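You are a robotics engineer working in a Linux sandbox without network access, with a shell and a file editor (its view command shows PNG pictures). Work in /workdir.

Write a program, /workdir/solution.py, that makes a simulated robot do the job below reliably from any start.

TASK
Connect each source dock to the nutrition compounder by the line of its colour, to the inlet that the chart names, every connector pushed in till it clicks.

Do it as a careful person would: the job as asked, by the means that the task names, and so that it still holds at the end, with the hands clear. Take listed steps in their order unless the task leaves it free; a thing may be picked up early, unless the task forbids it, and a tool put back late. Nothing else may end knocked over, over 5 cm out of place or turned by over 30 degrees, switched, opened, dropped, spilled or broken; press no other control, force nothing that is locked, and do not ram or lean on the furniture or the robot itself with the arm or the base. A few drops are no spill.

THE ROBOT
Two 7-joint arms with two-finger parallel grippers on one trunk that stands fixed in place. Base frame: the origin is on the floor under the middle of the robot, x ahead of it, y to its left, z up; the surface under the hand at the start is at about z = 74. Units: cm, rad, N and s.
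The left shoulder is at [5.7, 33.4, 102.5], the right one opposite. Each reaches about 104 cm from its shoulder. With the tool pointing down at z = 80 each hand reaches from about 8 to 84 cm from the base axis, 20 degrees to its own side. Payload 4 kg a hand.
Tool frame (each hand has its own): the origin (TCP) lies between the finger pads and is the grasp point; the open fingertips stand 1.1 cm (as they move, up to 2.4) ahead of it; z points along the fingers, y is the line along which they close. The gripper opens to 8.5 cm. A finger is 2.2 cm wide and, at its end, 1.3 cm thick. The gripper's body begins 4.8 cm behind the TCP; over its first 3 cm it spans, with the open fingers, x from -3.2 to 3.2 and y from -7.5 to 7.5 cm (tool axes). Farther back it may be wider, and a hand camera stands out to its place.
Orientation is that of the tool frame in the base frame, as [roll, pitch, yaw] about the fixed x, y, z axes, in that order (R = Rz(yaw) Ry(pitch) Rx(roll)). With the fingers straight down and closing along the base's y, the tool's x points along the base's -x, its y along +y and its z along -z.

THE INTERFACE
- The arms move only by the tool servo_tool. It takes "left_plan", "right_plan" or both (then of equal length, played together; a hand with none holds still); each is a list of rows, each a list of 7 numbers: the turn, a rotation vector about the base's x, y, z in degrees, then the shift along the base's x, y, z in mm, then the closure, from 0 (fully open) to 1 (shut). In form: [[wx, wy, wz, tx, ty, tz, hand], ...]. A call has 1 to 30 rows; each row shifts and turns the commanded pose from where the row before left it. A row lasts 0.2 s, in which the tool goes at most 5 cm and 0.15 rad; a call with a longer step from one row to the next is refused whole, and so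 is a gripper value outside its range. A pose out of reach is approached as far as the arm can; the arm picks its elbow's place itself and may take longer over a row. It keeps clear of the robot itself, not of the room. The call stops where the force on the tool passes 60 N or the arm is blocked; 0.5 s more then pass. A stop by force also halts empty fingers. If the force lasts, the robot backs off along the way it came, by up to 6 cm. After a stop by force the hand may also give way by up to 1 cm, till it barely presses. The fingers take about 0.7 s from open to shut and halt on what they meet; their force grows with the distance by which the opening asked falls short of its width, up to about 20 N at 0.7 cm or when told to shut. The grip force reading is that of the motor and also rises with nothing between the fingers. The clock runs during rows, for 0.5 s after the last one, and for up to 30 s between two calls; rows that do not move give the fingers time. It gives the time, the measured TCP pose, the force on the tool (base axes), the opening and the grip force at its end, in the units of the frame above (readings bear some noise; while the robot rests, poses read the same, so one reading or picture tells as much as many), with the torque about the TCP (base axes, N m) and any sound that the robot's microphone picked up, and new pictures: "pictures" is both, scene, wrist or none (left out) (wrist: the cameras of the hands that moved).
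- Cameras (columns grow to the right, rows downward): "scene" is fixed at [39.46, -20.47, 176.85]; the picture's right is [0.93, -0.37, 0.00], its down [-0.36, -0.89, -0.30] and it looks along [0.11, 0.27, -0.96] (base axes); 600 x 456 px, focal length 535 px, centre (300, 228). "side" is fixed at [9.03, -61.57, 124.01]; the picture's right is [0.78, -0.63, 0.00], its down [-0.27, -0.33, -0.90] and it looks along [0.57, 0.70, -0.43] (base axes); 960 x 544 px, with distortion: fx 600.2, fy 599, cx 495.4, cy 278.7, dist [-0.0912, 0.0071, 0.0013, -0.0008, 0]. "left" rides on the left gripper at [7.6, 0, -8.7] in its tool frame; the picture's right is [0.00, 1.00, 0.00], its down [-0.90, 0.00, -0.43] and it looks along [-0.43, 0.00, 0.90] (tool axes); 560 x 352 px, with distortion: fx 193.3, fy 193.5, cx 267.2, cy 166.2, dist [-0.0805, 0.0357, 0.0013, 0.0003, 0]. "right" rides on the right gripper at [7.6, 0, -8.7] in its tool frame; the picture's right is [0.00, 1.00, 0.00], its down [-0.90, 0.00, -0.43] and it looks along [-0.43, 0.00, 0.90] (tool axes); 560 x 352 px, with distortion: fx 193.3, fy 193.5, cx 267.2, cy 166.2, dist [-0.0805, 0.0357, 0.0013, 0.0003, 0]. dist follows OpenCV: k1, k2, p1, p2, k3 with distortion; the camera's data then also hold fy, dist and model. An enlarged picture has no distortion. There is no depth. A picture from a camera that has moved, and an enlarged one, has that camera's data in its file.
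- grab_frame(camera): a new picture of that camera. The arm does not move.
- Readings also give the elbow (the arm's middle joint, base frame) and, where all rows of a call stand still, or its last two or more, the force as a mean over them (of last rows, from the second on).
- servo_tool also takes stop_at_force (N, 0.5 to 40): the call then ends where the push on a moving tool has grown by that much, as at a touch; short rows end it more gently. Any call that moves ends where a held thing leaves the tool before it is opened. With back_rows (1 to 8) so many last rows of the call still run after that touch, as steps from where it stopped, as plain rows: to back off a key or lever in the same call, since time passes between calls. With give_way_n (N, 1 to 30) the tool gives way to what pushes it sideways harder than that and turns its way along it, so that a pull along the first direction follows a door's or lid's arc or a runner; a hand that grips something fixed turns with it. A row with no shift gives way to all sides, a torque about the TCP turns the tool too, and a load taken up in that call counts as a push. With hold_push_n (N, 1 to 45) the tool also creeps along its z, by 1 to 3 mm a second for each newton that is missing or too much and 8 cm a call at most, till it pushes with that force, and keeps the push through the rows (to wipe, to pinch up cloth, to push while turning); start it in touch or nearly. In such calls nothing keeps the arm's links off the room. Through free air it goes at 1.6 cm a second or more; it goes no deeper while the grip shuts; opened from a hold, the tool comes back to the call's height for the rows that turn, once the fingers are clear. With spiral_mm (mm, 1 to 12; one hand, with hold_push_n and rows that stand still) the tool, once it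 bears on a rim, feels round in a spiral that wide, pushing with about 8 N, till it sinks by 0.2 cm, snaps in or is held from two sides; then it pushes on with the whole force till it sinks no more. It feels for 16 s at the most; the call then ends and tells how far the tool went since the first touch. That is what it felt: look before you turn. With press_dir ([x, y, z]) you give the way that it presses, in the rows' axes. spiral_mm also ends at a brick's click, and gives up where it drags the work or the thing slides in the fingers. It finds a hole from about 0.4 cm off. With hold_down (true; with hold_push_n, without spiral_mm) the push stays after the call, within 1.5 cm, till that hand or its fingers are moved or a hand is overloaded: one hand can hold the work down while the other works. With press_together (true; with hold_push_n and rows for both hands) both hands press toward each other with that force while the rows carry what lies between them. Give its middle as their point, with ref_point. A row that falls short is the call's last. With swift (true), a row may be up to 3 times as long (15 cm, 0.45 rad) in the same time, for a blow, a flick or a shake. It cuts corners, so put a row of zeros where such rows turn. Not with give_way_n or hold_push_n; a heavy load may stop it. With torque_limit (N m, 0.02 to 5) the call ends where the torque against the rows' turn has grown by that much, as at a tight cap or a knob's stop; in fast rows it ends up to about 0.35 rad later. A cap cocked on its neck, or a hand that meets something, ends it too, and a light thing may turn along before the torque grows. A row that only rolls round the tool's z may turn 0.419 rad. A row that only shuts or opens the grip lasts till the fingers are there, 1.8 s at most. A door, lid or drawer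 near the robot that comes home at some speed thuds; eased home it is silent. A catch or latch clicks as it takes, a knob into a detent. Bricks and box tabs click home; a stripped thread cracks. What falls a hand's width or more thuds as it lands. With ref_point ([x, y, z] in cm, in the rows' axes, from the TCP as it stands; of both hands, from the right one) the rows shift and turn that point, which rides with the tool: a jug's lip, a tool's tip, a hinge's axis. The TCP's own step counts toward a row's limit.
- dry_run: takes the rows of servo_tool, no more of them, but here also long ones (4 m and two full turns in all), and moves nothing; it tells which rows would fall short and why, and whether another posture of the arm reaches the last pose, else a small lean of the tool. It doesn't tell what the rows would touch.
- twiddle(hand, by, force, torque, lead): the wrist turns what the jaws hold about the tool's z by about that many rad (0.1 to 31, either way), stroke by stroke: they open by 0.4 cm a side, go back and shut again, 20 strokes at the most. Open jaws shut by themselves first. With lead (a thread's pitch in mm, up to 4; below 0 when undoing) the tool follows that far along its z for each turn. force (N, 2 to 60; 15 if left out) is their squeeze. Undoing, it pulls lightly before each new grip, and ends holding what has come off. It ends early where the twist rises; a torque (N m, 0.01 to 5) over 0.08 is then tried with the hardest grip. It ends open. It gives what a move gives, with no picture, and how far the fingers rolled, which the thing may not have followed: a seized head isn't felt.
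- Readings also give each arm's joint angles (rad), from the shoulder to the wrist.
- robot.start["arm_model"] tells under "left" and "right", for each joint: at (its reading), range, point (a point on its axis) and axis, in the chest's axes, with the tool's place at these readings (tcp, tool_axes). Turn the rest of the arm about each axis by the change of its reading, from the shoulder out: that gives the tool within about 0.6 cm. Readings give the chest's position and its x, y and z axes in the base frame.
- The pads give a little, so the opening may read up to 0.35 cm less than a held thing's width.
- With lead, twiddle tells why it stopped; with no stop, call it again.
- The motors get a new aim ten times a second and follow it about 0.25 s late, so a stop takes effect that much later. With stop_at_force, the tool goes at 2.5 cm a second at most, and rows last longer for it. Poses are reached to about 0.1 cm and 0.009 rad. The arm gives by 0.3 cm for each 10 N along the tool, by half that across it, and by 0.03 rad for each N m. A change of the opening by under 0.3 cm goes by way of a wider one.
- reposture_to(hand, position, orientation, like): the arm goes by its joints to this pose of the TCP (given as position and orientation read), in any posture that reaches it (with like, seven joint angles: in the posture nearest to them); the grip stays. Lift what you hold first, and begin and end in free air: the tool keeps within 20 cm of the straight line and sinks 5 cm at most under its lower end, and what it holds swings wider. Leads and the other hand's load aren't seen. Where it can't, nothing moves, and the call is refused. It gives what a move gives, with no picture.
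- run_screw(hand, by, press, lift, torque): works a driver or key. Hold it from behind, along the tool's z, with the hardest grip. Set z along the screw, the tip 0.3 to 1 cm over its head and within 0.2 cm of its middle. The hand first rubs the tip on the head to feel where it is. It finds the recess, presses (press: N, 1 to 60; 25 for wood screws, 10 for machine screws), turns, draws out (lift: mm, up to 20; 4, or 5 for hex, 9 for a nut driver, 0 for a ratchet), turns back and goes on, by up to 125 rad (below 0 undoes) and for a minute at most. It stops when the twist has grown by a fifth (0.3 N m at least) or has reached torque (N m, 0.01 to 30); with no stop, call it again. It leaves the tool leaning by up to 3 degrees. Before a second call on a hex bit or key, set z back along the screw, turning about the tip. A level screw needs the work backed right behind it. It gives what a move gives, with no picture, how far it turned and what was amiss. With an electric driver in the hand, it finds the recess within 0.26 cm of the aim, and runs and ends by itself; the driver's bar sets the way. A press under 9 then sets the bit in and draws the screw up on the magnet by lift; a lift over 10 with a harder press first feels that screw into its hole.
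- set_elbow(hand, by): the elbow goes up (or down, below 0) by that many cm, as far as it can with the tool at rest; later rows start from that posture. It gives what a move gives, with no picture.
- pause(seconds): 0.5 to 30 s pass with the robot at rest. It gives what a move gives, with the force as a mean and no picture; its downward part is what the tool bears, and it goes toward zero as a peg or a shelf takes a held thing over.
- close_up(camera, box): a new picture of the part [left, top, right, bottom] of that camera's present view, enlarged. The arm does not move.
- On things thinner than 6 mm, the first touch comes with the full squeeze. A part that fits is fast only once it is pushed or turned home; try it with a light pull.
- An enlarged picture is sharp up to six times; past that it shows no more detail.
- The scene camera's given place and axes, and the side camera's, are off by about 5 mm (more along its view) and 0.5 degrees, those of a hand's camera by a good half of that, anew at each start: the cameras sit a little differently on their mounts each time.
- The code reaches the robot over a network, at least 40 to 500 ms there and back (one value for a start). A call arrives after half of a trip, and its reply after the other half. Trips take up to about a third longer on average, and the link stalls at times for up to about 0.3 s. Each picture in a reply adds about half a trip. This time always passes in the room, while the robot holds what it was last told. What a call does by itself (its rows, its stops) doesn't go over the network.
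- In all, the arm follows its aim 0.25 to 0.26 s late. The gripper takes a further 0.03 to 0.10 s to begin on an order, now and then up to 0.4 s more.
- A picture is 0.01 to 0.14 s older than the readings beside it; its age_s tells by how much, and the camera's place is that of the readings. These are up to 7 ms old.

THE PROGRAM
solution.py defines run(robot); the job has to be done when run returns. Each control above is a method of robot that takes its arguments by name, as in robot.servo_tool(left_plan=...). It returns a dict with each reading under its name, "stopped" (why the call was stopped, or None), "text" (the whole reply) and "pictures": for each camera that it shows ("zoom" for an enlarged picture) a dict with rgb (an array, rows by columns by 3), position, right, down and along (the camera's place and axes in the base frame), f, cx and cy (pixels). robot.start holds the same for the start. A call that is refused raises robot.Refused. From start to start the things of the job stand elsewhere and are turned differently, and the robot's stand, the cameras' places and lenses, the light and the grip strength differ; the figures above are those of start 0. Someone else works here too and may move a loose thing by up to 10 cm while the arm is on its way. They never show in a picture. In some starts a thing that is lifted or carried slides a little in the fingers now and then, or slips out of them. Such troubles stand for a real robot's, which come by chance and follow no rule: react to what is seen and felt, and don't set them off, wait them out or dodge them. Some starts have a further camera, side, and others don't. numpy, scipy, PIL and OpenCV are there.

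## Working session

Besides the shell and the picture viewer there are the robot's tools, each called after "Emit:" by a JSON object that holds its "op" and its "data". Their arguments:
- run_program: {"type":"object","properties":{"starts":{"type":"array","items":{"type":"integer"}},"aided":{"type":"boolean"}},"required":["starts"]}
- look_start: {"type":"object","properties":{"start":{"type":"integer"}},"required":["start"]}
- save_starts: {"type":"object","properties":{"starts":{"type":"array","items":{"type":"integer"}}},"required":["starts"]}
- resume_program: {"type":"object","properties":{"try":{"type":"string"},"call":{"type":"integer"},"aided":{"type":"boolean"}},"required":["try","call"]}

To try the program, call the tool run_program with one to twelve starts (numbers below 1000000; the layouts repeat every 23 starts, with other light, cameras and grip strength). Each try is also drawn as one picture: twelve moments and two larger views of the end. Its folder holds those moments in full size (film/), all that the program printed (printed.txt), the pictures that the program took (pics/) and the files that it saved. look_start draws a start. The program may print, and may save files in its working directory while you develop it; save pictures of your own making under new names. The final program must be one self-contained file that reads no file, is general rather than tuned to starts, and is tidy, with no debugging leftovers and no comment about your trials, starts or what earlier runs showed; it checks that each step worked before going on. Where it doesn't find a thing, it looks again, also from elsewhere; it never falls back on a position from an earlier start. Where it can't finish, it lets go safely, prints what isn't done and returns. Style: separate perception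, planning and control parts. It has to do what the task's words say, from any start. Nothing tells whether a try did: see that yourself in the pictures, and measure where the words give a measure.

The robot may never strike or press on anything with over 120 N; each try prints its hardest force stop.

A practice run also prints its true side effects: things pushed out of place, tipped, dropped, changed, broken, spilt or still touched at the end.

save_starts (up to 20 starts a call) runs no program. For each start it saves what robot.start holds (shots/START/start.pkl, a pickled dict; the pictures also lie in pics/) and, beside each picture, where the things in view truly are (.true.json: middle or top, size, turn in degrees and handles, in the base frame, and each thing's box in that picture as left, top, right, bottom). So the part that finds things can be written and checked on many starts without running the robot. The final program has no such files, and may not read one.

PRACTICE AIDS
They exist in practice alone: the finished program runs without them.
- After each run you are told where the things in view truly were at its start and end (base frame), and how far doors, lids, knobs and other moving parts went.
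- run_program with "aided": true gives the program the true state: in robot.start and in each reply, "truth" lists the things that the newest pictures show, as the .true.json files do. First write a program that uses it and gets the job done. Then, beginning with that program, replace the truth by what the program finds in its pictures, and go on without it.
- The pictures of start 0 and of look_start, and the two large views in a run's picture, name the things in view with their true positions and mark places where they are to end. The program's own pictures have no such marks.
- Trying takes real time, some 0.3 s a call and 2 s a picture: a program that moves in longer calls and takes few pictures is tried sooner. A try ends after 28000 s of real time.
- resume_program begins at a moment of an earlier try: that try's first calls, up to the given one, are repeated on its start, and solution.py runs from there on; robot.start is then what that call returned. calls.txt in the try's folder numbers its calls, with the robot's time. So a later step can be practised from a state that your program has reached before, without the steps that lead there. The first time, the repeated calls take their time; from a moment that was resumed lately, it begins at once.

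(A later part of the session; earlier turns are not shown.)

View /workdir/dev/sheet0.png

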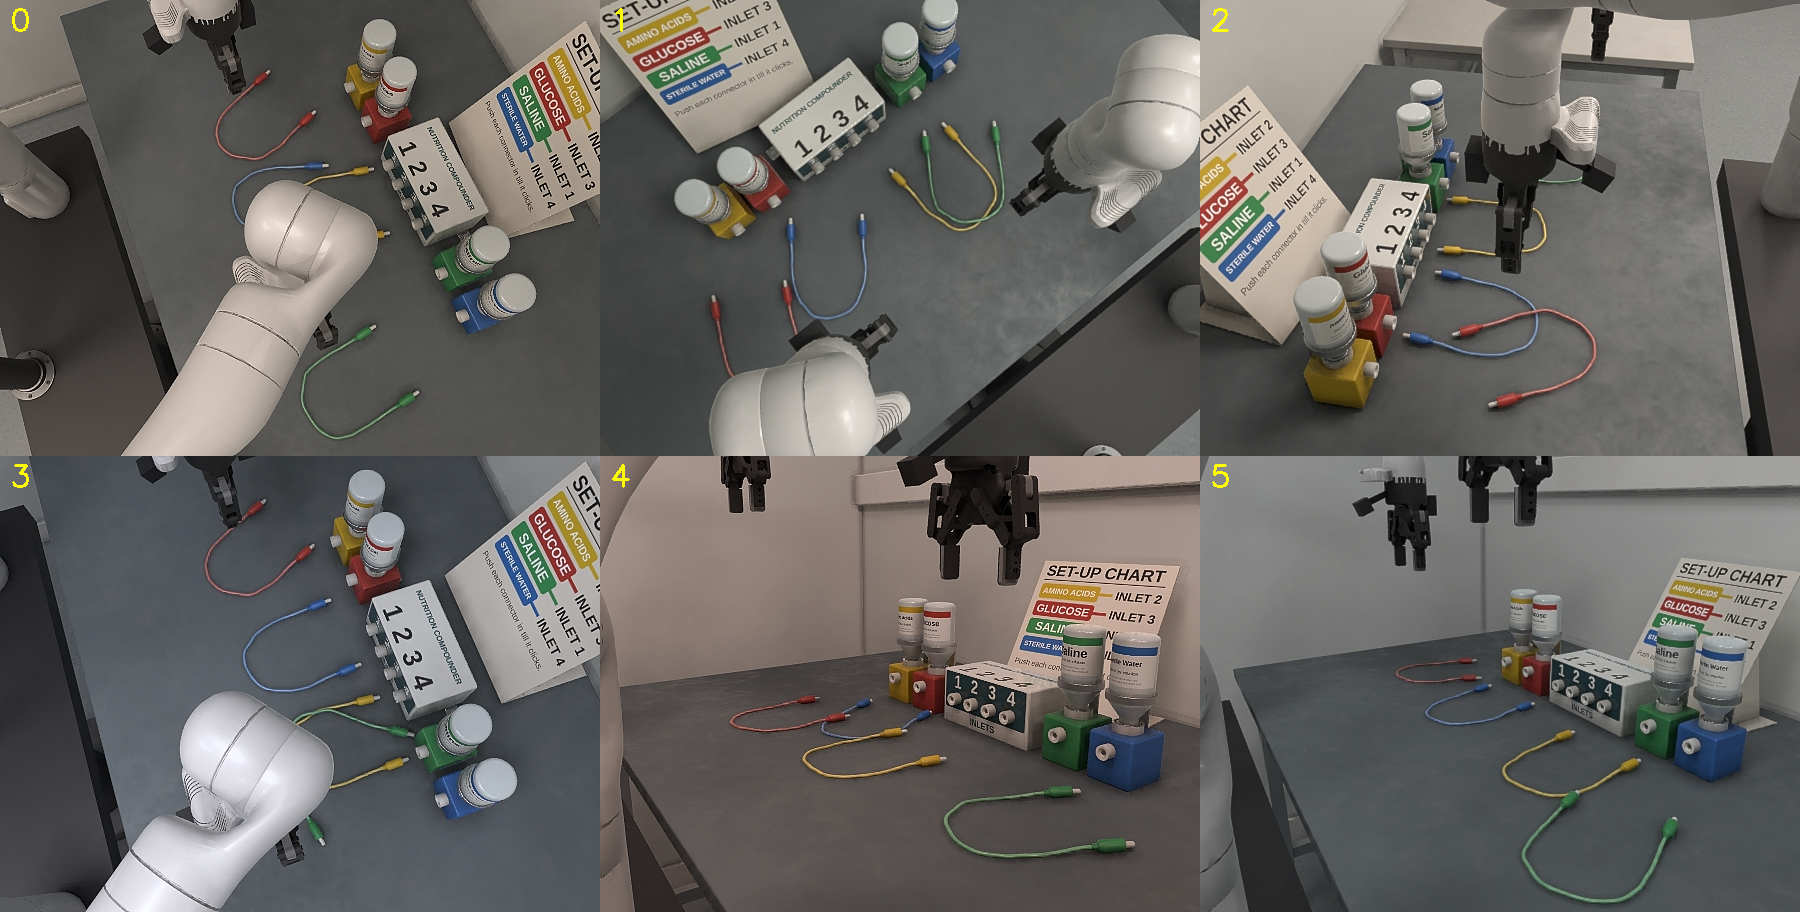

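View /workdir/dev/sheet1.png

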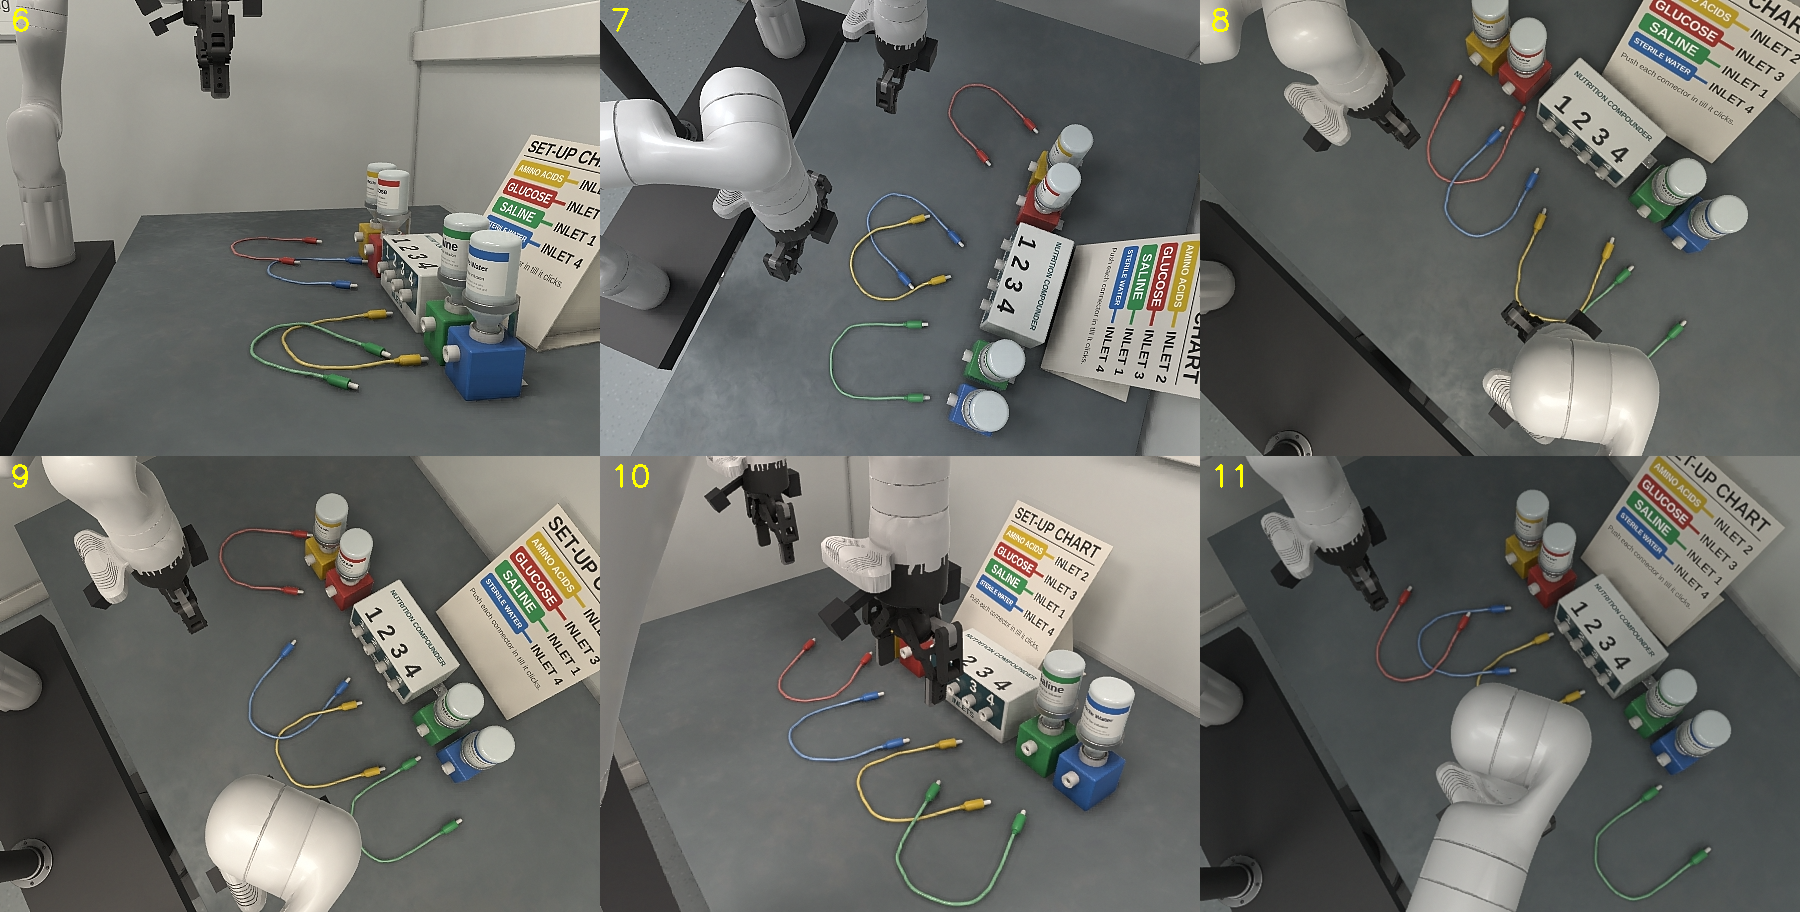

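View /workdir/dev/sheet2.png

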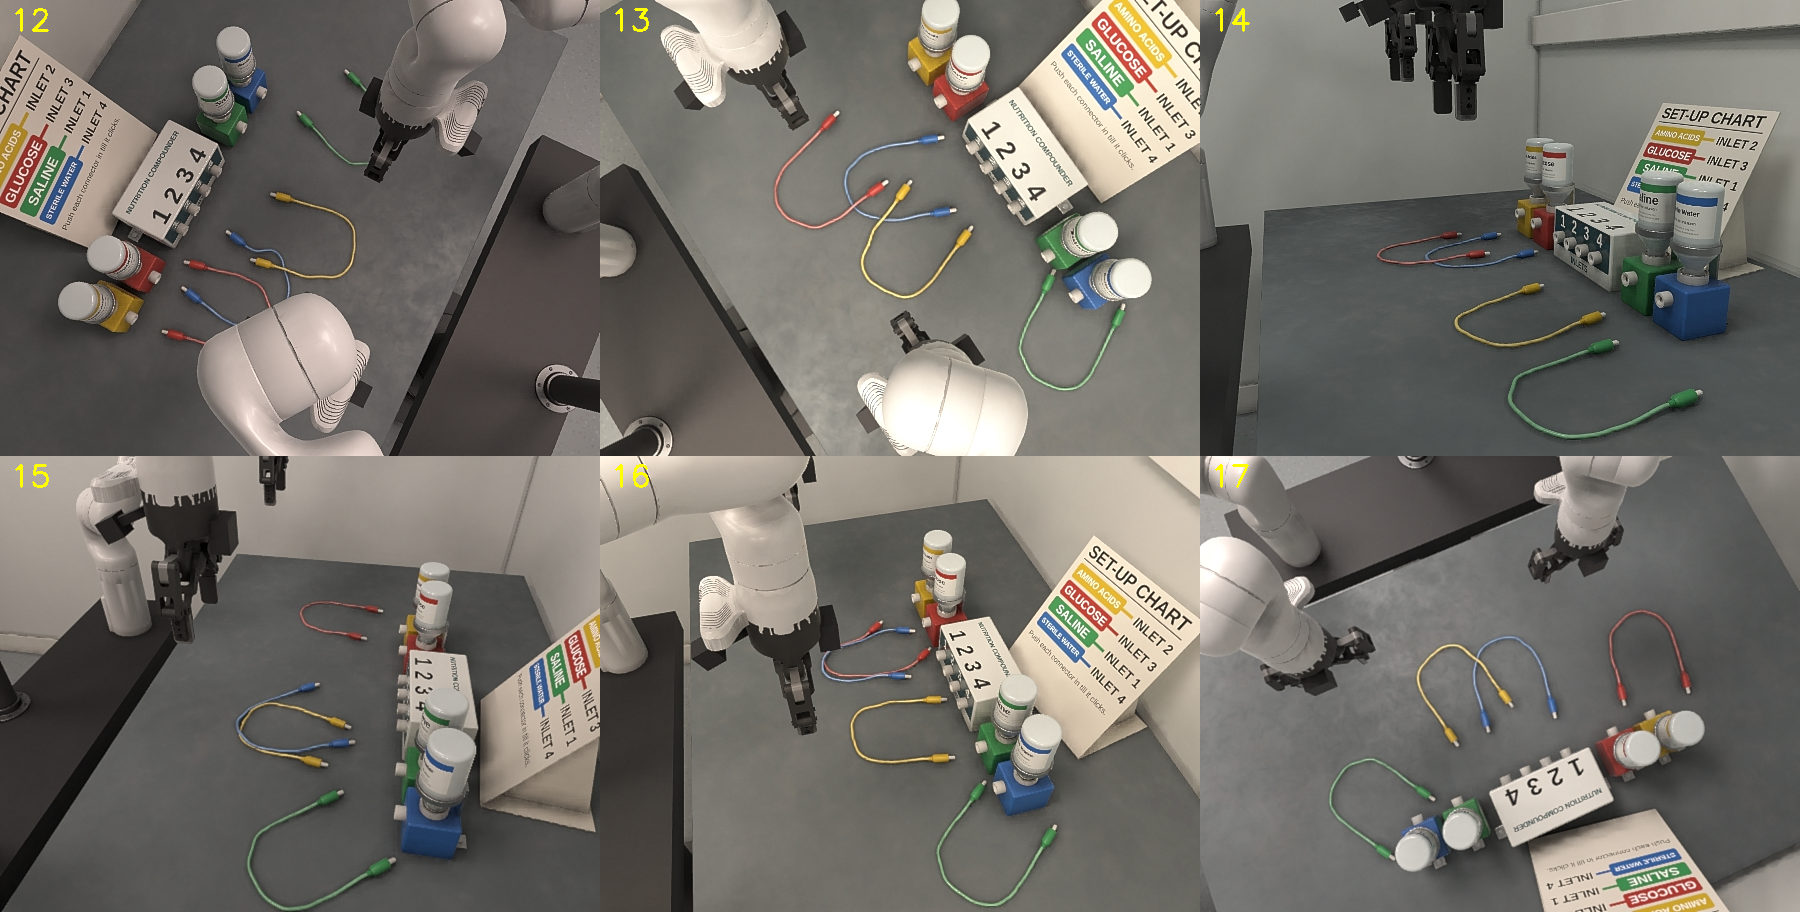

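View /workdir/dev/sheet3.png

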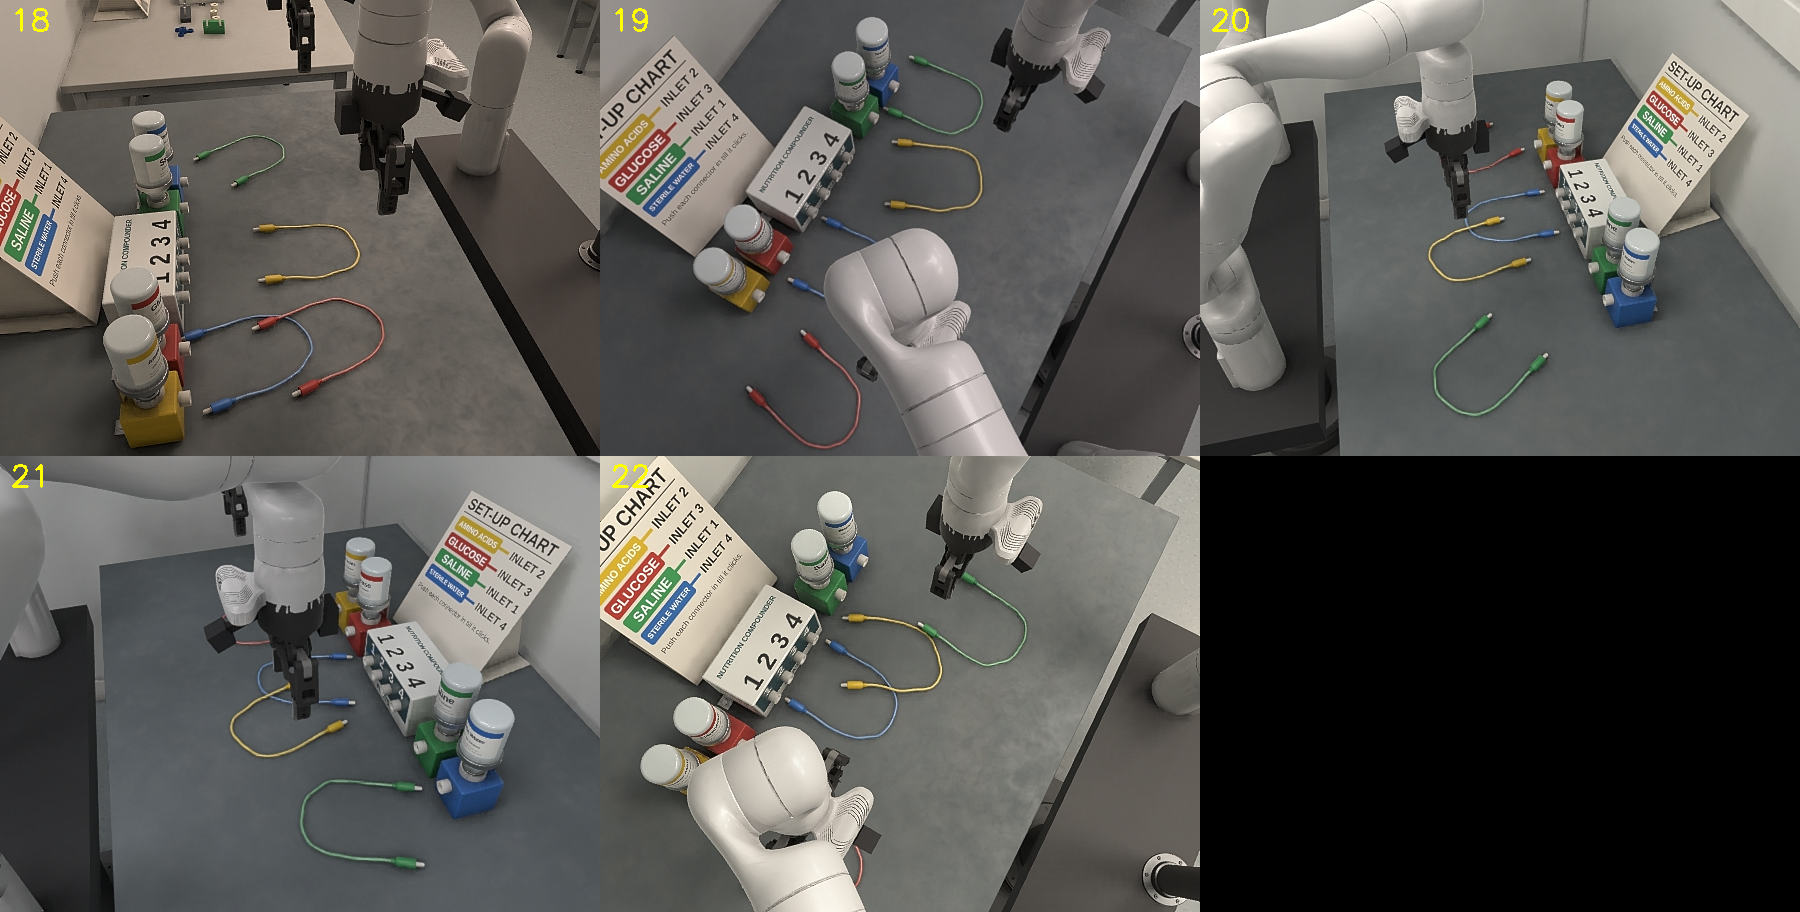

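```bash
cd /workdir; cat > dev/truths.py <<'E'
import json,glob
for s in range(23):
    T={}
    for f in glob.glob(f'shots/{s}/pics/*.true.json'):
        for t in json.load(open(f))['things']:
            T[(t['name'],tuple(t['centre']))]=t
    b=[t for t in T.values() if 'bottle' in t['name']]
    print(s,' '.join(f"{t['name'][:3]}{t['centre']}{t['yaw']:.0f}" for t in sorted(b,key=lambda t:t['name'])))
    print('    ',' '.join(f"{t['name'][0]}({t['centre'][0]:.0f},{t['centre'][1]:.0f},{t['centre'][2]},{t['yaw']+90:.0f},{t['tilt']})" for t in sorted(T.values(),key=lambda t:t['name']) if 'conn' in t['name']))
print(set(t['name'] for t in T.values()))
E
python3 dev/truths.py
```

```text
0 ami[76.3, 30.5, 87.9]-90 glu[76.3, 22.0, 87.9]-90 sal[76.3, -12.0, 87.9]-90 ste[76.3, -20.5, 87.9]-90
     b(60,18,74.7,-20,90) b(55,5,74.8,-20,88) g(55,-16,74.7,9,90) g(57,-30,74.7,10,90) r(57,42,74.7,23,90) r(62,29,74.7,23,90) y(68,14,74.7,-12,90) y(65,0,74.7,-12,90)
1 ami[76.3, 25.5, 87.9]-90 glu[76.3, 17.0, 87.9]-90 sal[76.2, -17.0, 87.9]-90 ste[76.2, -25.5, 87.9]-90
     b(67,18,74.7,-35,90) b(58,7,74.7,-35,90) g(64,-14,74.7,-31,90) g(57,-26,74.7,-31,90) r(64,38,74.7,-27,90) r(57,26,74.7,-27,90) y(62,-5,74.7,5,90) y(62,-19,74.7,2,90)
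2 ami[76.3, 20.5, 87.9]-90 glu[76.3, 12.0, 87.9]-90 sal[76.2, -22.0, 87.9]-90 ste[76.2, -30.5, 87.9]-90
     b(68,11,74.7,-6,90) b(67,-3,74.7,-5,90) g(60,-30,74.7,10,90) g(62,-44,74.7,10,90) r(53,20,74.7,28,90) r(61,9,74.8,30,89) y(68,-8,74.7,7,90) y(70,-22,74.7,7,90)
3 ami[76.3, 15.5, 87.9]-90 glu[76.3, 7.0, 87.9]-90 sal[76.2, -27.0, 87.9]-90 ste[76.2, -35.5, 87.9]-90
     b(65,6,74.7,3,90) b(66,-8,74.7,3,90) g(71,-22,74.7,-32,90) g(51,-34,74.7,-78,90) r(61,30,74.7,25,90) r(66,17,74.7,25,90) y(67,-14,74.7,-7,90) y(68,-27,74.7,1,90)
4 ami[76.3, 25.5, 87.9]-90 glu[76.3, 17.0, 87.9]-90 sal[76.2, -17.0, 87.9]-90 ste[76.2, -25.5, 87.9]-90
     b(65,26,74.7,22,90) b(70,13,74.7,22,90) g(65,-25,74.7,-27,90) g(58,-37,74.7,-27,90) r(57,34,74.7,-4,90) r(56,20,74.7,-4,90) y(60,7,74.7,-10,90) y(57,-6,74.7,-10,90)
5 ami[76.3, 25.5, 87.9]-90 glu[76.3, 17.0, 87.9]-90 sal[76.2, -17.0, 87.9]-90 ste[76.2, -25.5, 87.9]-90
     b(64,23,74.7,7,90) b(66,10,74.7,7,90) g(52,-22,74.7,23,90) g(58,-34,74.7,27,90) r(71,43,74.7,-25,90) r(65,30,74.7,-25,90) y(64,-6,74.7,8,90) y(66,-19,74.7,8,90)
6 ami[76.3, 25.5, 87.9]-90 glu[76.3, 17.0, 87.9]-90 sal[76.2, -17.0, 87.9]-90 ste[76.2, -25.5, 87.9]-90
     b(71,22,74.7,-23,90) b(66,9,74.7,-23,90) g(65,-16,74.7,-51,90) g(58,-24,74.7,-37,90) r(64,37,74.7,-27,90) r(57,24,74.7,-33,90) y(68,-4,74.7,1,90) y(69,-19,74.7,0,90)
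7 ami[76.3, 20.5, 87.9]-90 glu[76.3, 12.0, 87.9]-90 sal[76.2, -22.0, 87.9]-90 ste[76.2, -30.5, 87.9]-90
     b(62,0,74.7,-28,90) b(55,-12,74.7,-28,90) g(61,-19,74.7,22,90) g(66,-32,74.7,22,90) r(69,33,74.7,-32,90) r(61,21,74.7,-32,90) y(53,2,74.7,39,90) y(62,-9,74.7,39,90)
8 ami[76.3, 25.5, 87.9]-90 glu[76.3, 17.0, 87.9]-90 sal[76.3, -17.0, 87.9]-90 ste[76.3, -25.5, 87.9]-90
     b(64,14,74.8,0,89) b(63,2,74.7,16,90) g(62,-23,74.7,-4,90) g(61,-37,74.7,-4,90) r(66,26,74.7,17,90) r(70,13,74.7,16,90) y(58,-4,74.7,20,90) y(63,-17,74.7,20,90)
9 ami[76.3, 25.5, 87.9]-90 glu[76.3, 17.0, 87.9]-90 sal[76.3, -17.0, 87.9]-90 ste[76.3, -25.5, 87.9]-90
     b(59,12,74.7,20,90) b(64,-1,74.8,19,91) g(67,-21,74.7,0,90) g(67,-35,74.7,0,90) r(75,34,74.7,-39,90) r(66,23,74.7,-39,90) y(63,-5,74.8,-16,87) y(60,-19,74.7,-15,90)
10 ami[76.3, 15.5, 87.9]-90 glu[76.3, 7.0, 87.9]-90 sal[76.2, -27.0, 87.9]-90 ste[76.2, -35.5, 87.9]-90
     b(62,4,74.7,-16,90) b(58,-10,74.7,-16,90) g(56,-22,74.8,27,88) g(63,-34,74.7,27,90) r(60,27,74.7,31,90) r(68,15,74.7,31,90) y(65,-15,74.7,-22,90) y(60,-28,74.7,-22,90)
11 ami[76.3, 25.5, 87.9]-90 glu[76.3, 17.0, 87.9]-90 sal[76.3, -17.0, 87.9]-90 ste[76.3, -25.5, 87.9]-90
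     b(65,19,74.7,-29,90) b(58,7,74.8,-29,89) g(68,-29,74.7,1,90) g(68,-43,74.7,1,90) r(50,33,74.7,30,90) r(57,21,74.8,28,89) y(68,8,74.7,-8,90) y(66,-6,74.7,-8,90)
12 ami[76.2, 25.5, 87.9]-90 glu[76.2, 17.0, 87.9]-90 sal[76.2, -17.0, 87.9]-90 ste[76.2, -25.5, 87.9]-90
     b(65,17,74.7,-9,90) b(63,3,74.7,-9,90) g(62,-26,74.7,-20,90) g(58,-39,74.7,-20,90) r(64,25,74.7,13,90) r(67,11,74.7,13,90) y(56,5,74.8,11,89) y(59,-9,74.7,11,90)
13 ami[76.3, 30.5, 87.9]-90 glu[76.3, 22.0, 87.9]-90 sal[76.2, -12.0, 87.9]-90 ste[76.2, -20.5, 87.9]-90
     b(68,18,74.7,-24,90) b(62,5,74.7,-25,90) g(70,-16,74.7,30,90) g(77,-28,74.7,30,90) r(54,32,74.7,14,90) r(54,16,74.8,3,88) y(58,13,74.8,21,87) y(62,-1,74.7,19,90)
14 ami[76.3, 15.5, 87.9]-90 glu[76.3, 7.0, 87.9]-90 sal[76.2, -27.0, 87.9]-90 ste[76.2, -35.5, 87.9]-90
     b(65,15,74.7,11,90) b(68,1,74.7,11,90) g(62,-37,74.7,9,90) g(64,-51,74.7,9,90) r(57,19,74.7,4,90) r(59,4,74.8,3,87) y(61,-16,74.7,15,90) y(65,-29,74.7,15,90)
15 ami[76.3, 35.5, 87.9]-90 glu[76.3, 27.0, 87.9]-90 sal[76.2, -7.0, 87.9]-90 ste[76.2, -15.5, 87.9]-90
     b(53,16,74.7,35,90) b(62,1,74.7,18,90) g(61,-11,74.7,39,90) g(70,-22,74.7,39,90) r(65,51,74.7,-14,90) r(62,37,74.7,-14,90) y(61,6,74.7,-21,90) y(58,-4,74.7,-9,90)
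16 ami[76.3, 30.5, 87.9]-90 glu[76.3, 22.0, 87.9]-90 sal[76.2, -12.0, 87.9]-90 ste[76.2, -20.5, 87.9]-90
     b(68,25,74.7,-20,90) b(63,12,74.7,-20,90) g(70,-18,74.7,37,90) g(78,-29,74.7,37,90) r(62,28,74.7,37,90) r(70,17,74.7,37,90) y(68,4,74.7,-12,90) y(66,-10,74.7,-12,90)
17 ami[76.3, 20.5, 87.9]-90 glu[76.3, 12.0, 87.9]-90 sal[76.2, -22.0, 87.9]-90 ste[76.2, -30.5, 87.9]-90
     b(62,4,74.7,-10,90) b(59,-10,74.7,-7,90) g(68,-28,74.7,33,90) g(75,-40,74.7,33,90) r(69,32,74.7,-13,90) r(66,18,74.7,-13,90) y(56,-4,74.8,13,88) y(59,-18,74.7,11,90)
18 ami[76.3, 20.5, 87.9]-90 glu[76.3, 12.0, 87.9]-90 sal[76.2, -22.0, 87.9]-90 ste[76.2, -30.5, 87.9]-90
     b(68,20,74.7,16,90) b(72,6,74.7,16,90) g(60,-34,74.7,35,90) g(68,-46,74.7,35,90) r(55,19,74.7,20,90) r(59,6,74.8,20,90) y(57,-4,74.7,-2,90) y(57,-18,74.7,-2,90)
19 ami[76.3, 35.5, 87.9]-90 glu[76.3, 27.0, 87.9]-90 sal[76.2, -7.0, 87.9]-90 ste[76.2, -15.5, 87.9]-90
     b(68,30,74.7,4,90) b(69,16,74.7,4,90) g(70,-12,74.7,6,90) g(72,-26,74.7,6,90) r(63,51,74.7,-13,90) r(60,37,74.7,-13,90) y(59,6,74.7,24,90) y(65,-7,74.7,24,90)
20 ami[76.3, 15.5, 87.9]-90 glu[76.3, 7.0, 87.9]-90 sal[76.2, -27.0, 87.9]-90 ste[76.2, -35.5, 87.9]-90
     b(68,2,74.7,-2,90) b(67,-12,74.7,-2,90) g(48,-32,74.7,35,90) g(56,-43,74.7,35,90) r(62,32,74.7,23,90) r(67,19,74.7,23,90) y(56,-5,74.8,9,87) y(59,-18,74.7,9,90)
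21 ami[76.3, 20.5, 87.9]-90 glu[76.3, 12.0, 87.9]-90 sal[76.2, -22.0, 87.9]-90 ste[76.2, -30.5, 87.9]-90
     b(69,9,74.7,-19,90) b(65,-4,74.7,-19,90) g(68,-26,74.7,-25,90) g(62,-39,74.7,-25,90) r(63,33,74.7,-3,90) r(63,19,74.7,-3,90) y(57,4,74.8,16,87) y(61,-10,74.7,16,90)
22 ami[76.3, 25.5, 87.9]-90 glu[76.3, 17.0, 87.9]-90 sal[76.2, -17.0, 87.9]-90 ste[76.2, -25.5, 87.9]-90
     b(69,5,74.7,-3,90) b(68,-8,74.7,-3,90) g(54,-21,74.7,-6,90) g(53,-34,74.7,-6,90) r(57,37,74.7,16,90) r(61,24,74.7,16,90) y(61,-3,74.7,30,90) y(68,-15,74.7,30,90)
{'green line', 'amino acid bottle', 'yellow line', 'sterile water bottle', 'red line', 'yellow connector', 'saline bottle', 'red connector', 'blue connector', 'blue line', 'green connector', 'glucose bottle'}
```

```bash
cd /workdir; cat > solution.py <<'E'
import numpy as np, os, time, pickle, sys
from scipy.spatial.transform import Rotation as Rot

DOWN = np.diag([-1.0, 1.0, -1.0])
def ori(tilt, yaw=0, roll=0):
    return (Rot.from_euler('z', yaw, degrees=True) * Rot.from_euler('x', roll, degrees=True) * Rot.from_euler('y', -tilt, degrees=True)).as_matrix() @ DOWN

class R:
    def __init__(s, robot):
        s.r = robot; s.last = robot.start; s.grip = {'left': 0, 'right': 0}
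    def pose(s, h):
        return np.array(s.last[h + '_position']), Rot.from_euler('xyz', s.last[h + '_orientation']).as_matrix()
    def move(s, h, p, Rm=None, grip=None, step=4.0, **kw):
        p0, R0 = s.pose(h)
        if Rm is None: Rm = R0
        if grip is not None: s.grip[h] = grip
        w = Rot.from_matrix(Rm @ R0.T).as_rotvec(); d = np.array(p) - p0
        n = int(max(1, np.ceil(np.linalg.norm(d) / step), np.ceil(np.linalg.norm(w) / 0.12)))
        rows = [[*np.degrees(w / n), *(d * 10 / n), s.grip[h]]] * n
        t = time.time()
        s.last = s.r.servo_tool(**{h + '_plan': [list(map(float, r)) for r in rows]}, **kw)
        p1, R1 = s.pose(h)
        print('move', h, np.round(p, 2), 'err', np.round(p1 - p, 2), np.round(np.degrees(Rot.from_matrix(R1 @ Rm.T).as_rotvec()), 2), s.last['stopped'], 'q', s.last[h + '_joint angles'], 't', s.last['time'], 'real', round(time.time() - t, 2), 'rows', n)
        return s.last
    def zoom(s, cam, pic, P, mag=6):
        v = np.array(P) - pic['position']
        u = pic['cx'] + pic['f'] * (v @ pic['right']) / (v @ pic['along']); w = pic['cy'] + pic['f'] * (v @ pic['down']) / (v @ pic['along'])
        H, W = pic['rgb'].shape[:2]
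        box = [int(u - W / mag / 2), int(w - H / mag / 2), int(u + W / mag / 2), int(w + H / mag / 2)]
        t = time.time()
        z = s.r.close_up(camera=cam, box=box)
        print('zoom', box, {k: (v if k != 'rgb' else v.shape) for k, v in z['pictures']['zoom'].items()}, 'real', round(time.time() - t, 2), z.get('time'))
        return z

def run(robot):
    print(os.getcwd(), sys.version, os.path.exists('/workdir/dev'), [a for a in dir(robot) if not a.startswith('_')])
    r = R(robot)
    print(robot.start.get('truth'))
    r.move('right', [40, -35, 104])
    o = r.move('left', [58, 26, 90], ori(30), pictures='wrist')
    print(o['text']); print(o.keys())
    o = r.move('left', [62, 26, 82], ori(30), pictures='both')
    p = o['pictures']['left']
    z = r.zoom('left', p, [71.5, 30.5, 78.5]); print(z['text'])
    r.zoom('left', p, [71.5, 22, 78.5])
    r.zoom('left', p, [71.5, 26, 80], 2)
    r.zoom('side', robot.start['pictures']['side'], [58, 26, 90], 3)
    o = r.move('left', [62, 5, 84], ori(30), pictures='wrist')
    p = o['pictures']['left']
    r.zoom('left', p, [71.5, 5, 80], 3)
    r.zoom('left', p, [71.5, 7, 80], 6)
    o = r.move('left', [62, 29.3, 84], ori(0, 23), pictures='wrist', grip=0.6)
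    p = o['pictures']['left']
    print(o['text'])
    r.zoom('left', p, [62.1, 29.3, 74.7], 4)
    r.zoom('side', robot.start['pictures']['side'], [57.3, -30.1, 74.7], 6)
    r.zoom('side', robot.start['pictures']['side'], [72, -20.5, 78.5], 6)
    r.zoom('scene', robot.start['pictures']['scene'], [72, -16, 78.5], 6)
    r.zoom('scene', robot.start['pictures']['scene'], [55, -16.3, 74.7], 6)
    o = r.move('left', [55, 5, 100], ori(45), pictures='wrist', grip=0)
    r.zoom('left', o['pictures']['left'], [92, 5, 88], 3)
E
```

```text
(no output)
```

Emit:
{"op": "run_program", "data": {"starts": [0], "aided": true}}

```text
start 0: the program ran to its end; ended at 20 s after 18 calls; force stops 0; side effects: none; picture: runs/003_start0/film.png
truly, at the start (base frame, cm): yellow line middle [55.5, 9.2, 74.3]; yellow connector middle [68.0, 13.8, 74.7], turned -102.0 degrees; yellow connector middle [65.1, 0.1, 74.7], turned -102.0 degrees; red line middle [48.9, 31.3, 74.3]; red connector middle [56.6, 42.2, 74.7], turned -67.0 degrees; red connector middle [62.1, 29.3, 74.7], turned -67.0 degrees; green line middle [45.0, -25.0, 74.3]; green connector middle [55.0, -16.3, 74.7], turned -81.0 degrees; green connector middle [57.3, -30.1, 74.7], turned -80.0 degrees; blue line middle [46.7, 15.6, 74.4]; blue connector middle [59.7, 18.3, 74.7], turned -110.0 degrees; blue connector middle [54.9, 5.1, 74.8], turned -110.0 degrees; amino acid bottle middle [76.3, 30.5, 87.9], turned -90.0 degrees; glucose bottle middle [76.3, 22.0, 87.9], turned -90.0 degrees; saline bottle middle [76.3, -12.0, 87.9], turned -90.0 degrees; sterile water bottle middle [76.3, -20.5, 87.9], turned -90.0 degrees
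truly, at the end (base frame, cm): yellow line middle [55.5, 9.2, 74.3]; yellow connector middle [68.0, 13.8, 74.7], turned -102.0 degrees; yellow connector middle [65.1, 0.1, 74.7], turned -102.0 degrees; red line middle [48.9, 31.3, 74.3]; red connector middle [56.6, 42.2, 74.7], turned -67.0 degrees; red connector middle [62.1, 29.3, 74.7], turned -67.0 degrees; green line middle [45.0, -25.0, 74.3]; green connector middle [55.0, -16.3, 74.7], turned -81.0 degrees; green connector middle [57.3, -30.1, 74.7], turned -80.0 degrees; blue line middle [46.7, 15.6, 74.4]; blue connector middle [59.7, 18.3, 74.7], turned -110.0 degrees; blue connector middle [54.9, 5.1, 74.8], turned -110.0 degrees; glucose bottle middle [76.3, 22.0, 87.9], turned -90.0 degrees; saline bottle middle [76.3, -12.0, 87.9], turned -90.0 degrees; amino acid bottle middle [76.3, 30.5, 87.9], turned -90.0 degrees; sterile water bottle middle [76.3, -20.5, 87.9], turned -90.0 degrees
ft_joint angles: [-0.367, 0.969, -0.873, 1.34, 0.745, 1.164, 2.161]
left_elbow: [37.71, 45.81, 126.83]
right_position: [39.9, -35.06, 103.97]
right_orientation: [3.141, 0.0, 3.141]
right_ft_force: [0.8, 0.0, -0.1]
right_torque: [0.04, 0.0, -0.01]
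right_opening: 8.52
right_grasp_force: 0.0
right_joint angles: [-0.806, 0.166, -0.857, 1.761, 0.131, 1.274, 3.06]
right_elbow: [10.03, -38.19, 144.06]
left joints allow a turn about the tool's z of: [1.047, -6.283]
chest position: [0.01, -0.01, 102.49]
chest axes: [[1.0, 0.0, 0.0], [0.0, 1.0, 0.0], [0.0, 0.0, 1.0]]
zoom [198, 112, 338, 200] {'position': array([55.15, 26.4 , 92.71]), 'right': array([-0.3973,  0.9177, -0.01  ]), 'down': array([0.826 , 0.3623, 0.4318]), 'along': array([ 0.3999,  0.1633, -0.9019]), 'f': 758.2, 'cx': 276.7, 'cy': 215.9, 'age_s': 0.036, 'rgb': (350, 560, 3)} real 0.82 None
zoom [565, 413, 725, 504] {'position': array([  9.03, -61.57, 124.01]), 'right': array([ 0.7765, -0.6301,  0.    ]), 'down': array([-0.2685, -0.3309, -0.9047]), 'along': array([ 0.57  ,  0.7025, -0.4262]), 'f': 3384.3, 'cx': -382.9, 'cy': -762.7, 'age_s': 0.07, 'rgb': (544, 960, 3)} real 1.57 None
zoom [579, 309, 739, 400] {'position': array([  9.03, -61.57, 124.01]), 'right': array([ 0.7765, -0.6301,  0.    ]), 'down': array([-0.2685, -0.3309, -0.9047]), 'along': array([ 0.57  ,  0.7025, -0.4262]), 'f': 3496.7, 'cx': -488.0, 'cy': -177.0, 'age_s': 0.086, 'rgb': (544, 960, 3)} real 1.63 None
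zoom [404, 263, 504, 339] {'position': array([ 39.46, -20.47, 176.85]), 'right': array([ 0.9276, -0.3735,  0.    ]), 'down': array([-0.3568, -0.8861, -0.296 ]), 'along': array([ 0.1106,  0.2746, -0.9552]), 'f': 3211.6, 'cx': -624.0, 'cy': -210.0, 'age_s': 0.084, 'rgb': (456, 600, 3)} real 0.96 None
zoom [318, 301, 418, 377] {'position': array([ 39.46, -20.47, 176.85]), 'right': array([ 0.9276, -0.3735,  0.    ]), 'down': array([-0.3568, -0.8861, -0.296 ]), 'along': array([ 0.1106,  0.2746, -0.9552]), 'f': 3211.6, 'cx': -108.0, 'cy': -438.0, 'age_s': 0.11, 'rgb': (456, 600, 3)} real 0.79 None
move left [ 55   5 100] err [-0.02  0.17  0.01] [ 0.35 -0.21  0.26] None q [0.244, 0.478, -0.777, 1.883, 1.407, 0.916, 1.299] t 18.8 real 2.24 rows 8
zoom [171, 122, 358, 240] {'position': array([ 43.48,   5.14, 100.72]), 'right': array([-0.0044,  1.    ,  0.0044]), 'down': array([ 0.329 , -0.0028,  0.9444]), 'along': array([ 0.9444,  0.0057, -0.329 ]), 'f': 560.1, 'cx': 288.3, 'cy': 130.9, 'age_s': 0.016, 'rgb': (350, 560, 3)} real 0.72 None
```

```bash
cd /workdir; ls runs/003_start0 runs/003_start0/*/; grep -v '^left_\|^right_\|^chest' runs/003_start0/printed.txt | cut -c1-600; cat runs/003_start0/calls.txt | cut -c1-200
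```

```text
runs/003_start0:
calls.txt
film
film.png
pics
printed.txt
solution.py

runs/003_start0/film/:
00_0s.png
01_0s.png
02_6s.png
03_6s.png
04_6s.png
05_12s.png
06_12s.png
07_19s.png
08_19s.png
09_19s.png
10_20s.png
11_20s.png

runs/003_start0/pics/:
000_left.json
000_left.png
000_right.json
000_right.png
000_scene.json
000_scene.png
000_side.json
000_side.png
002_left.json
002_left.png
003_left.json
003_left.png
003_scene.json
003_scene.png
004_zoom.json
004_zoom.png
005_zoom.json
005_zoom.png
006_zoom.json
006_zoom.png
007_zoom.json
007_zoom.png
008_left.json
008_left.png
009_zoom.json
009_zoom.png
010_zoom.json
010_zoom.png
012_left.json
012_left.png
013_zoom.json
013_zoom.png
014_zoom.json
014_zoom.png
015_zoom.json
015_zoom.png
016_zoom.json
016_zoom.png
017_zoom.json
017_zoom.png
018_left.json
018_left.png
020_zoom.json
020_zoom.png
/workdir/runs/003_start0 3.13.15 (main, Aug  5 2026, 12:25:43) [GCC 15.3.0] True ['Refused', 'start']
[{'name': 'yellow line', 'centre': [55.5, 9.2, 74.3], 'corners': [[65.4, 14.3, 74.7], [52.3, 15.2, 74.2], [50.2, 5.0, 74.2], [62.5, 0.6, 74.7]], 'top_z': 74.7}, {'name': 'yellow connector', 'centre': [68.0, 13.8, 74.7], 'size': [1.5, 1.5, 4.3], 'yaw': -102.0, 'tilt': 90, 'foot_top_z': [74.0, 75.5]}, {'name': 'yellow connector', 'centre': [65.1, 0.1, 74.7], 'size': [1.5, 1.5, 4.3], 'yaw': -102.0, 'tilt': 90, 'foot_top_z': [74.0, 75.5]}, {'name': 'red line', 'centre': [48.9, 31.3, 74.3], 'corners': [[59.6, 28.3, 74.7], [54.2, 41.2, 74.7], [42.9, 33.8, 74.2], [48.2, 24.9, 74.2]], 'top_z': 74.7}, 
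move right [ 40 -35 104] err [-0.1  -0.09 -0.02] [ 0.06 -0.11  0.  ] None q [-0.81, 0.166, -0.859, 1.761, 0.131, 1.272, 3.061] t 2.5 real 1.46 rows 7
move left [58 26 90] err [-0.16  0.02  0.08] [-0.18 -0.02  0.27] None q [-0.361, 0.541, -0.761, 2.012, 1.274, 0.497, 1.81] t 4.5 real 2.17 rows 5
time: 4.5
left joints allow a turn about the tool's z of: [1.222, -6.283]
dict_keys(['stopped', 'text', 'time', 'left_position', 'left_orientation', 'left_ft_force', 'left_torque', 'left_opening', 'left_grasp_force', 'left_joint angles', 'left_elbow', 'right_position', 'right_orientation', 'right_ft_force', 'right_torque', 'right_opening', 'right_grasp_force', 'right_joint angles', 'right_elbow', "left joints allow a turn about the tool's z of", 'chest position', 'chest axes', 'truth', 'pictures'])
move left [62 26 82] err [ 0.13 -0.06 -0.2 ] [ 0.18  0.09 -0.16] None q [-0.218, 0.747, -0.574, 1.95, 1.646, 0.44, 1.499] t 6.1 real 2.3 rows 3
zoom [262, 189, 356, 248] {'position': array([51.24, 26.04, 85.5 ]), 'right': array([0.0026, 1.    , 0.0038]), 'down': array([ 0.5652, -0.0046,  0.8249]), 'along': array([ 0.8249, -0.    , -0.5652]), 'f': 1109.3, 'cx': 33.7, 'cy': -130.7, 'age_s': 0.043, 'rgb': (350, 560, 3)} real 0.97 None
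5.74 times; it has an f, cx and cy of its own
zoom [183, 190, 276, 248] {'position': array([51.24, 26.04, 85.5 ]), 'right': array([0.0024, 1.    , 0.0037]), 'down': array([ 0.5652, -0.0044,  0.8249]), 'along': array([ 8.250e-01,  1.000e-04, -5.652e-01]), 'f': 1131.2, 'cx': 506.4, 'cy': -139.6, 'age_s': 0.025, 'rgb': (350, 560, 3)} real 0.92 None
zoom [127, 145, 407, 321] {'position': array([51.24, 26.04, 85.5 ]), 'right': array([0.0024, 1.    , 0.0037]), 'down': array([ 0.5651, -0.0044,  0.825 ]), 'along': array([ 8.250e-01,  2.000e-04, -5.651e-01]), 'f': 369.1, 'cx': 280.6, 'cy': 42.1, 'age_s': 0.031, 'rgb': (350, 560, 3)} real 0.92 None
zoom [236, 122, 556, 303] {'position': array([  9.03, -61.57, 124.01]), 'right': array([ 0.7765, -0.6301,  0.    ]), 'down': array([-0.2685, -0.3309, -0.9047]), 'along': array([ 0.57  ,  0.7025, -0.4262]), 'f': 1758.6, 'cx': 779.6, 'cy': 471.7, 'age_s': 0.089, 'rgb': (544, 960, 3)} real 1.78 None
move left [62  5 84] err [ 0.01 -0.04  0.11] [ 0.33 -0.02 -0.13] None q [0.208, 0.846, -0.668, 1.648, 1.347, 0.78, 1.524] t 10.4 real 2.02 rows 6
zoom [173, 153, 360, 270] {'position': array([51.08,  5.01, 87.81]), 'right': array([0.0024, 1.    , 0.0041]), 'down': array([ 0.5653, -0.0047,  0.8249]), 'along': array([ 8.249e-01,  3.000e-04, -5.653e-01]), 'f': 560.4, 'cx': 282.2, 'cy': 39.4, 'age_s': 0.04, 'rgb': (350, 560, 3)} real 0.94 None
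zoom [238, 182, 331, 241] {'position': array([51.09,  5.02, 87.82]), 'right': array([0.0026, 1.    , 0.0038]), 'down': array([ 0.565 , -0.0045,  0.8251]), 'along': array([ 0.8251,  0.    , -0.565 ]), 'f': 1123.1, 'cx': 177.0, 'cy': -91.8, 'age_s': 0.022, 'rgb': (350, 560, 3)} real 0.82 None
move left [62.  29.3 84. ] err [0.14 0.02 0.05] [-0.71 -0.18  0.3 ] None q [-0.367, 0.969, -0.873, 1.34, 0.745, 1.164, 2.161] t 13.8 real 2.14 rows 7
time: 13.8
left joints allow a turn about the tool's z of: [1.047, -6.283]
zoom [198, 112, 338, 200] {'position': array([55.15, 26.4 , 92.71]), 'right': array([-0.3973,  0.9177, -0.01  ]), 'down': array([0.826 , 0.3623, 0.4318]), 'along': array([ 0.3999,  0.1633, -0.9019]), 'f': 758.2, 'cx': 276.7, 'cy': 215.9, 'age_s': 0.036, 'rgb': (350, 560, 3)} real 0.82 None
zoom [565, 413, 725, 504] {'position': array([  9.03, -61.57, 124.01]), 'right': array([ 0.7765, -0.6301,  0.    ]), 'down': array([-0.2685, -0.3309, -0.9047]), 'along': array([ 0.57  ,  0.7025, -0.4262]), 'f': 3384.3, 'cx': -382.9, 'cy': -762.7, 'age_s': 0.07, 'rgb': (544, 960, 3)} real 1.57 None
zoom [579, 309, 739, 400] {'position': array([  9.03, -61.57, 124.01]), 'right': array([ 0.7765, -0.6301,  0.    ]), 'down': array([-0.2685, -0.3309, -0.9047]), 'along': array([ 0.57  ,  0.7025, -0.4262]), 'f': 3496.7, 'cx': -488.0, 'cy': -177.0, 'age_s': 0.086, 'rgb': (544, 960, 3)} real 1.63 None
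zoom [404, 263, 504, 339] {'position': array([ 39.46, -20.47, 176.85]), 'right': array([ 0.9276, -0.3735,  0.    ]), 'down': array([-0.3568, -0.8861, -0.296 ]), 'along': array([ 0.1106,  0.2746, -0.9552]), 'f': 3211.6, 'cx': -624.0, 'cy': -210.0, 'age_s': 0.084, 'rgb': (456, 600, 3)} real 0.96 None
zoom [318, 301, 418, 377] {'position': array([ 39.46, -20.47, 176.85]), 'right': array([ 0.9276, -0.3735,  0.    ]), 'down': array([-0.3568, -0.8861, -0.296 ]), 'along': array([ 0.1106,  0.2746, -0.9552]), 'f': 3211.6, 'cx': -108.0, 'cy': -438.0, 'age_s': 0.11, 'rgb': (456, 600, 3)} real 0.79 None
move left [ 55   5 100] err [-0.02  0.17  0.01] [ 0.35 -0.21  0.26] None q [0.244, 0.478, -0.777, 1.883, 1.407, 0.916, 1.299] t 18.8 real 2.24 rows 8
zoom [171, 122, 358, 240] {'position': array([ 43.48,   5.14, 100.72]), 'right': array([-0.0044,  1.    ,  0.0044]), 'down': array([ 0.329 , -0.0028,  0.9444]), 'along': array([ 0.9444,  0.0057, -0.329 ]), 'f': 560.1, 'cx': 288.3, 'cy': 130.9, 'age_s': 0.016, 'rgb': (350, 560, 3)} real 0.72 None
1 2.5 s servo_tool
2 4.5 s servo_tool
3 6.1 s servo_tool
4 6.7 s close_up
5 7.2 s close_up
6 7.7 s close_up
7 8.2 s close_up
8 10.4 s servo_tool
9 10.9 s close_up
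10 11.4 s close_up
11 13.8 s servo_tool
12 14.3 s close_up
13 14.8 s close_up
14 15.2 s close_up
15 15.8 s close_up
16 16.3 s close_up
17 18.8 s servo_tool
18 19.3 s close_up
```

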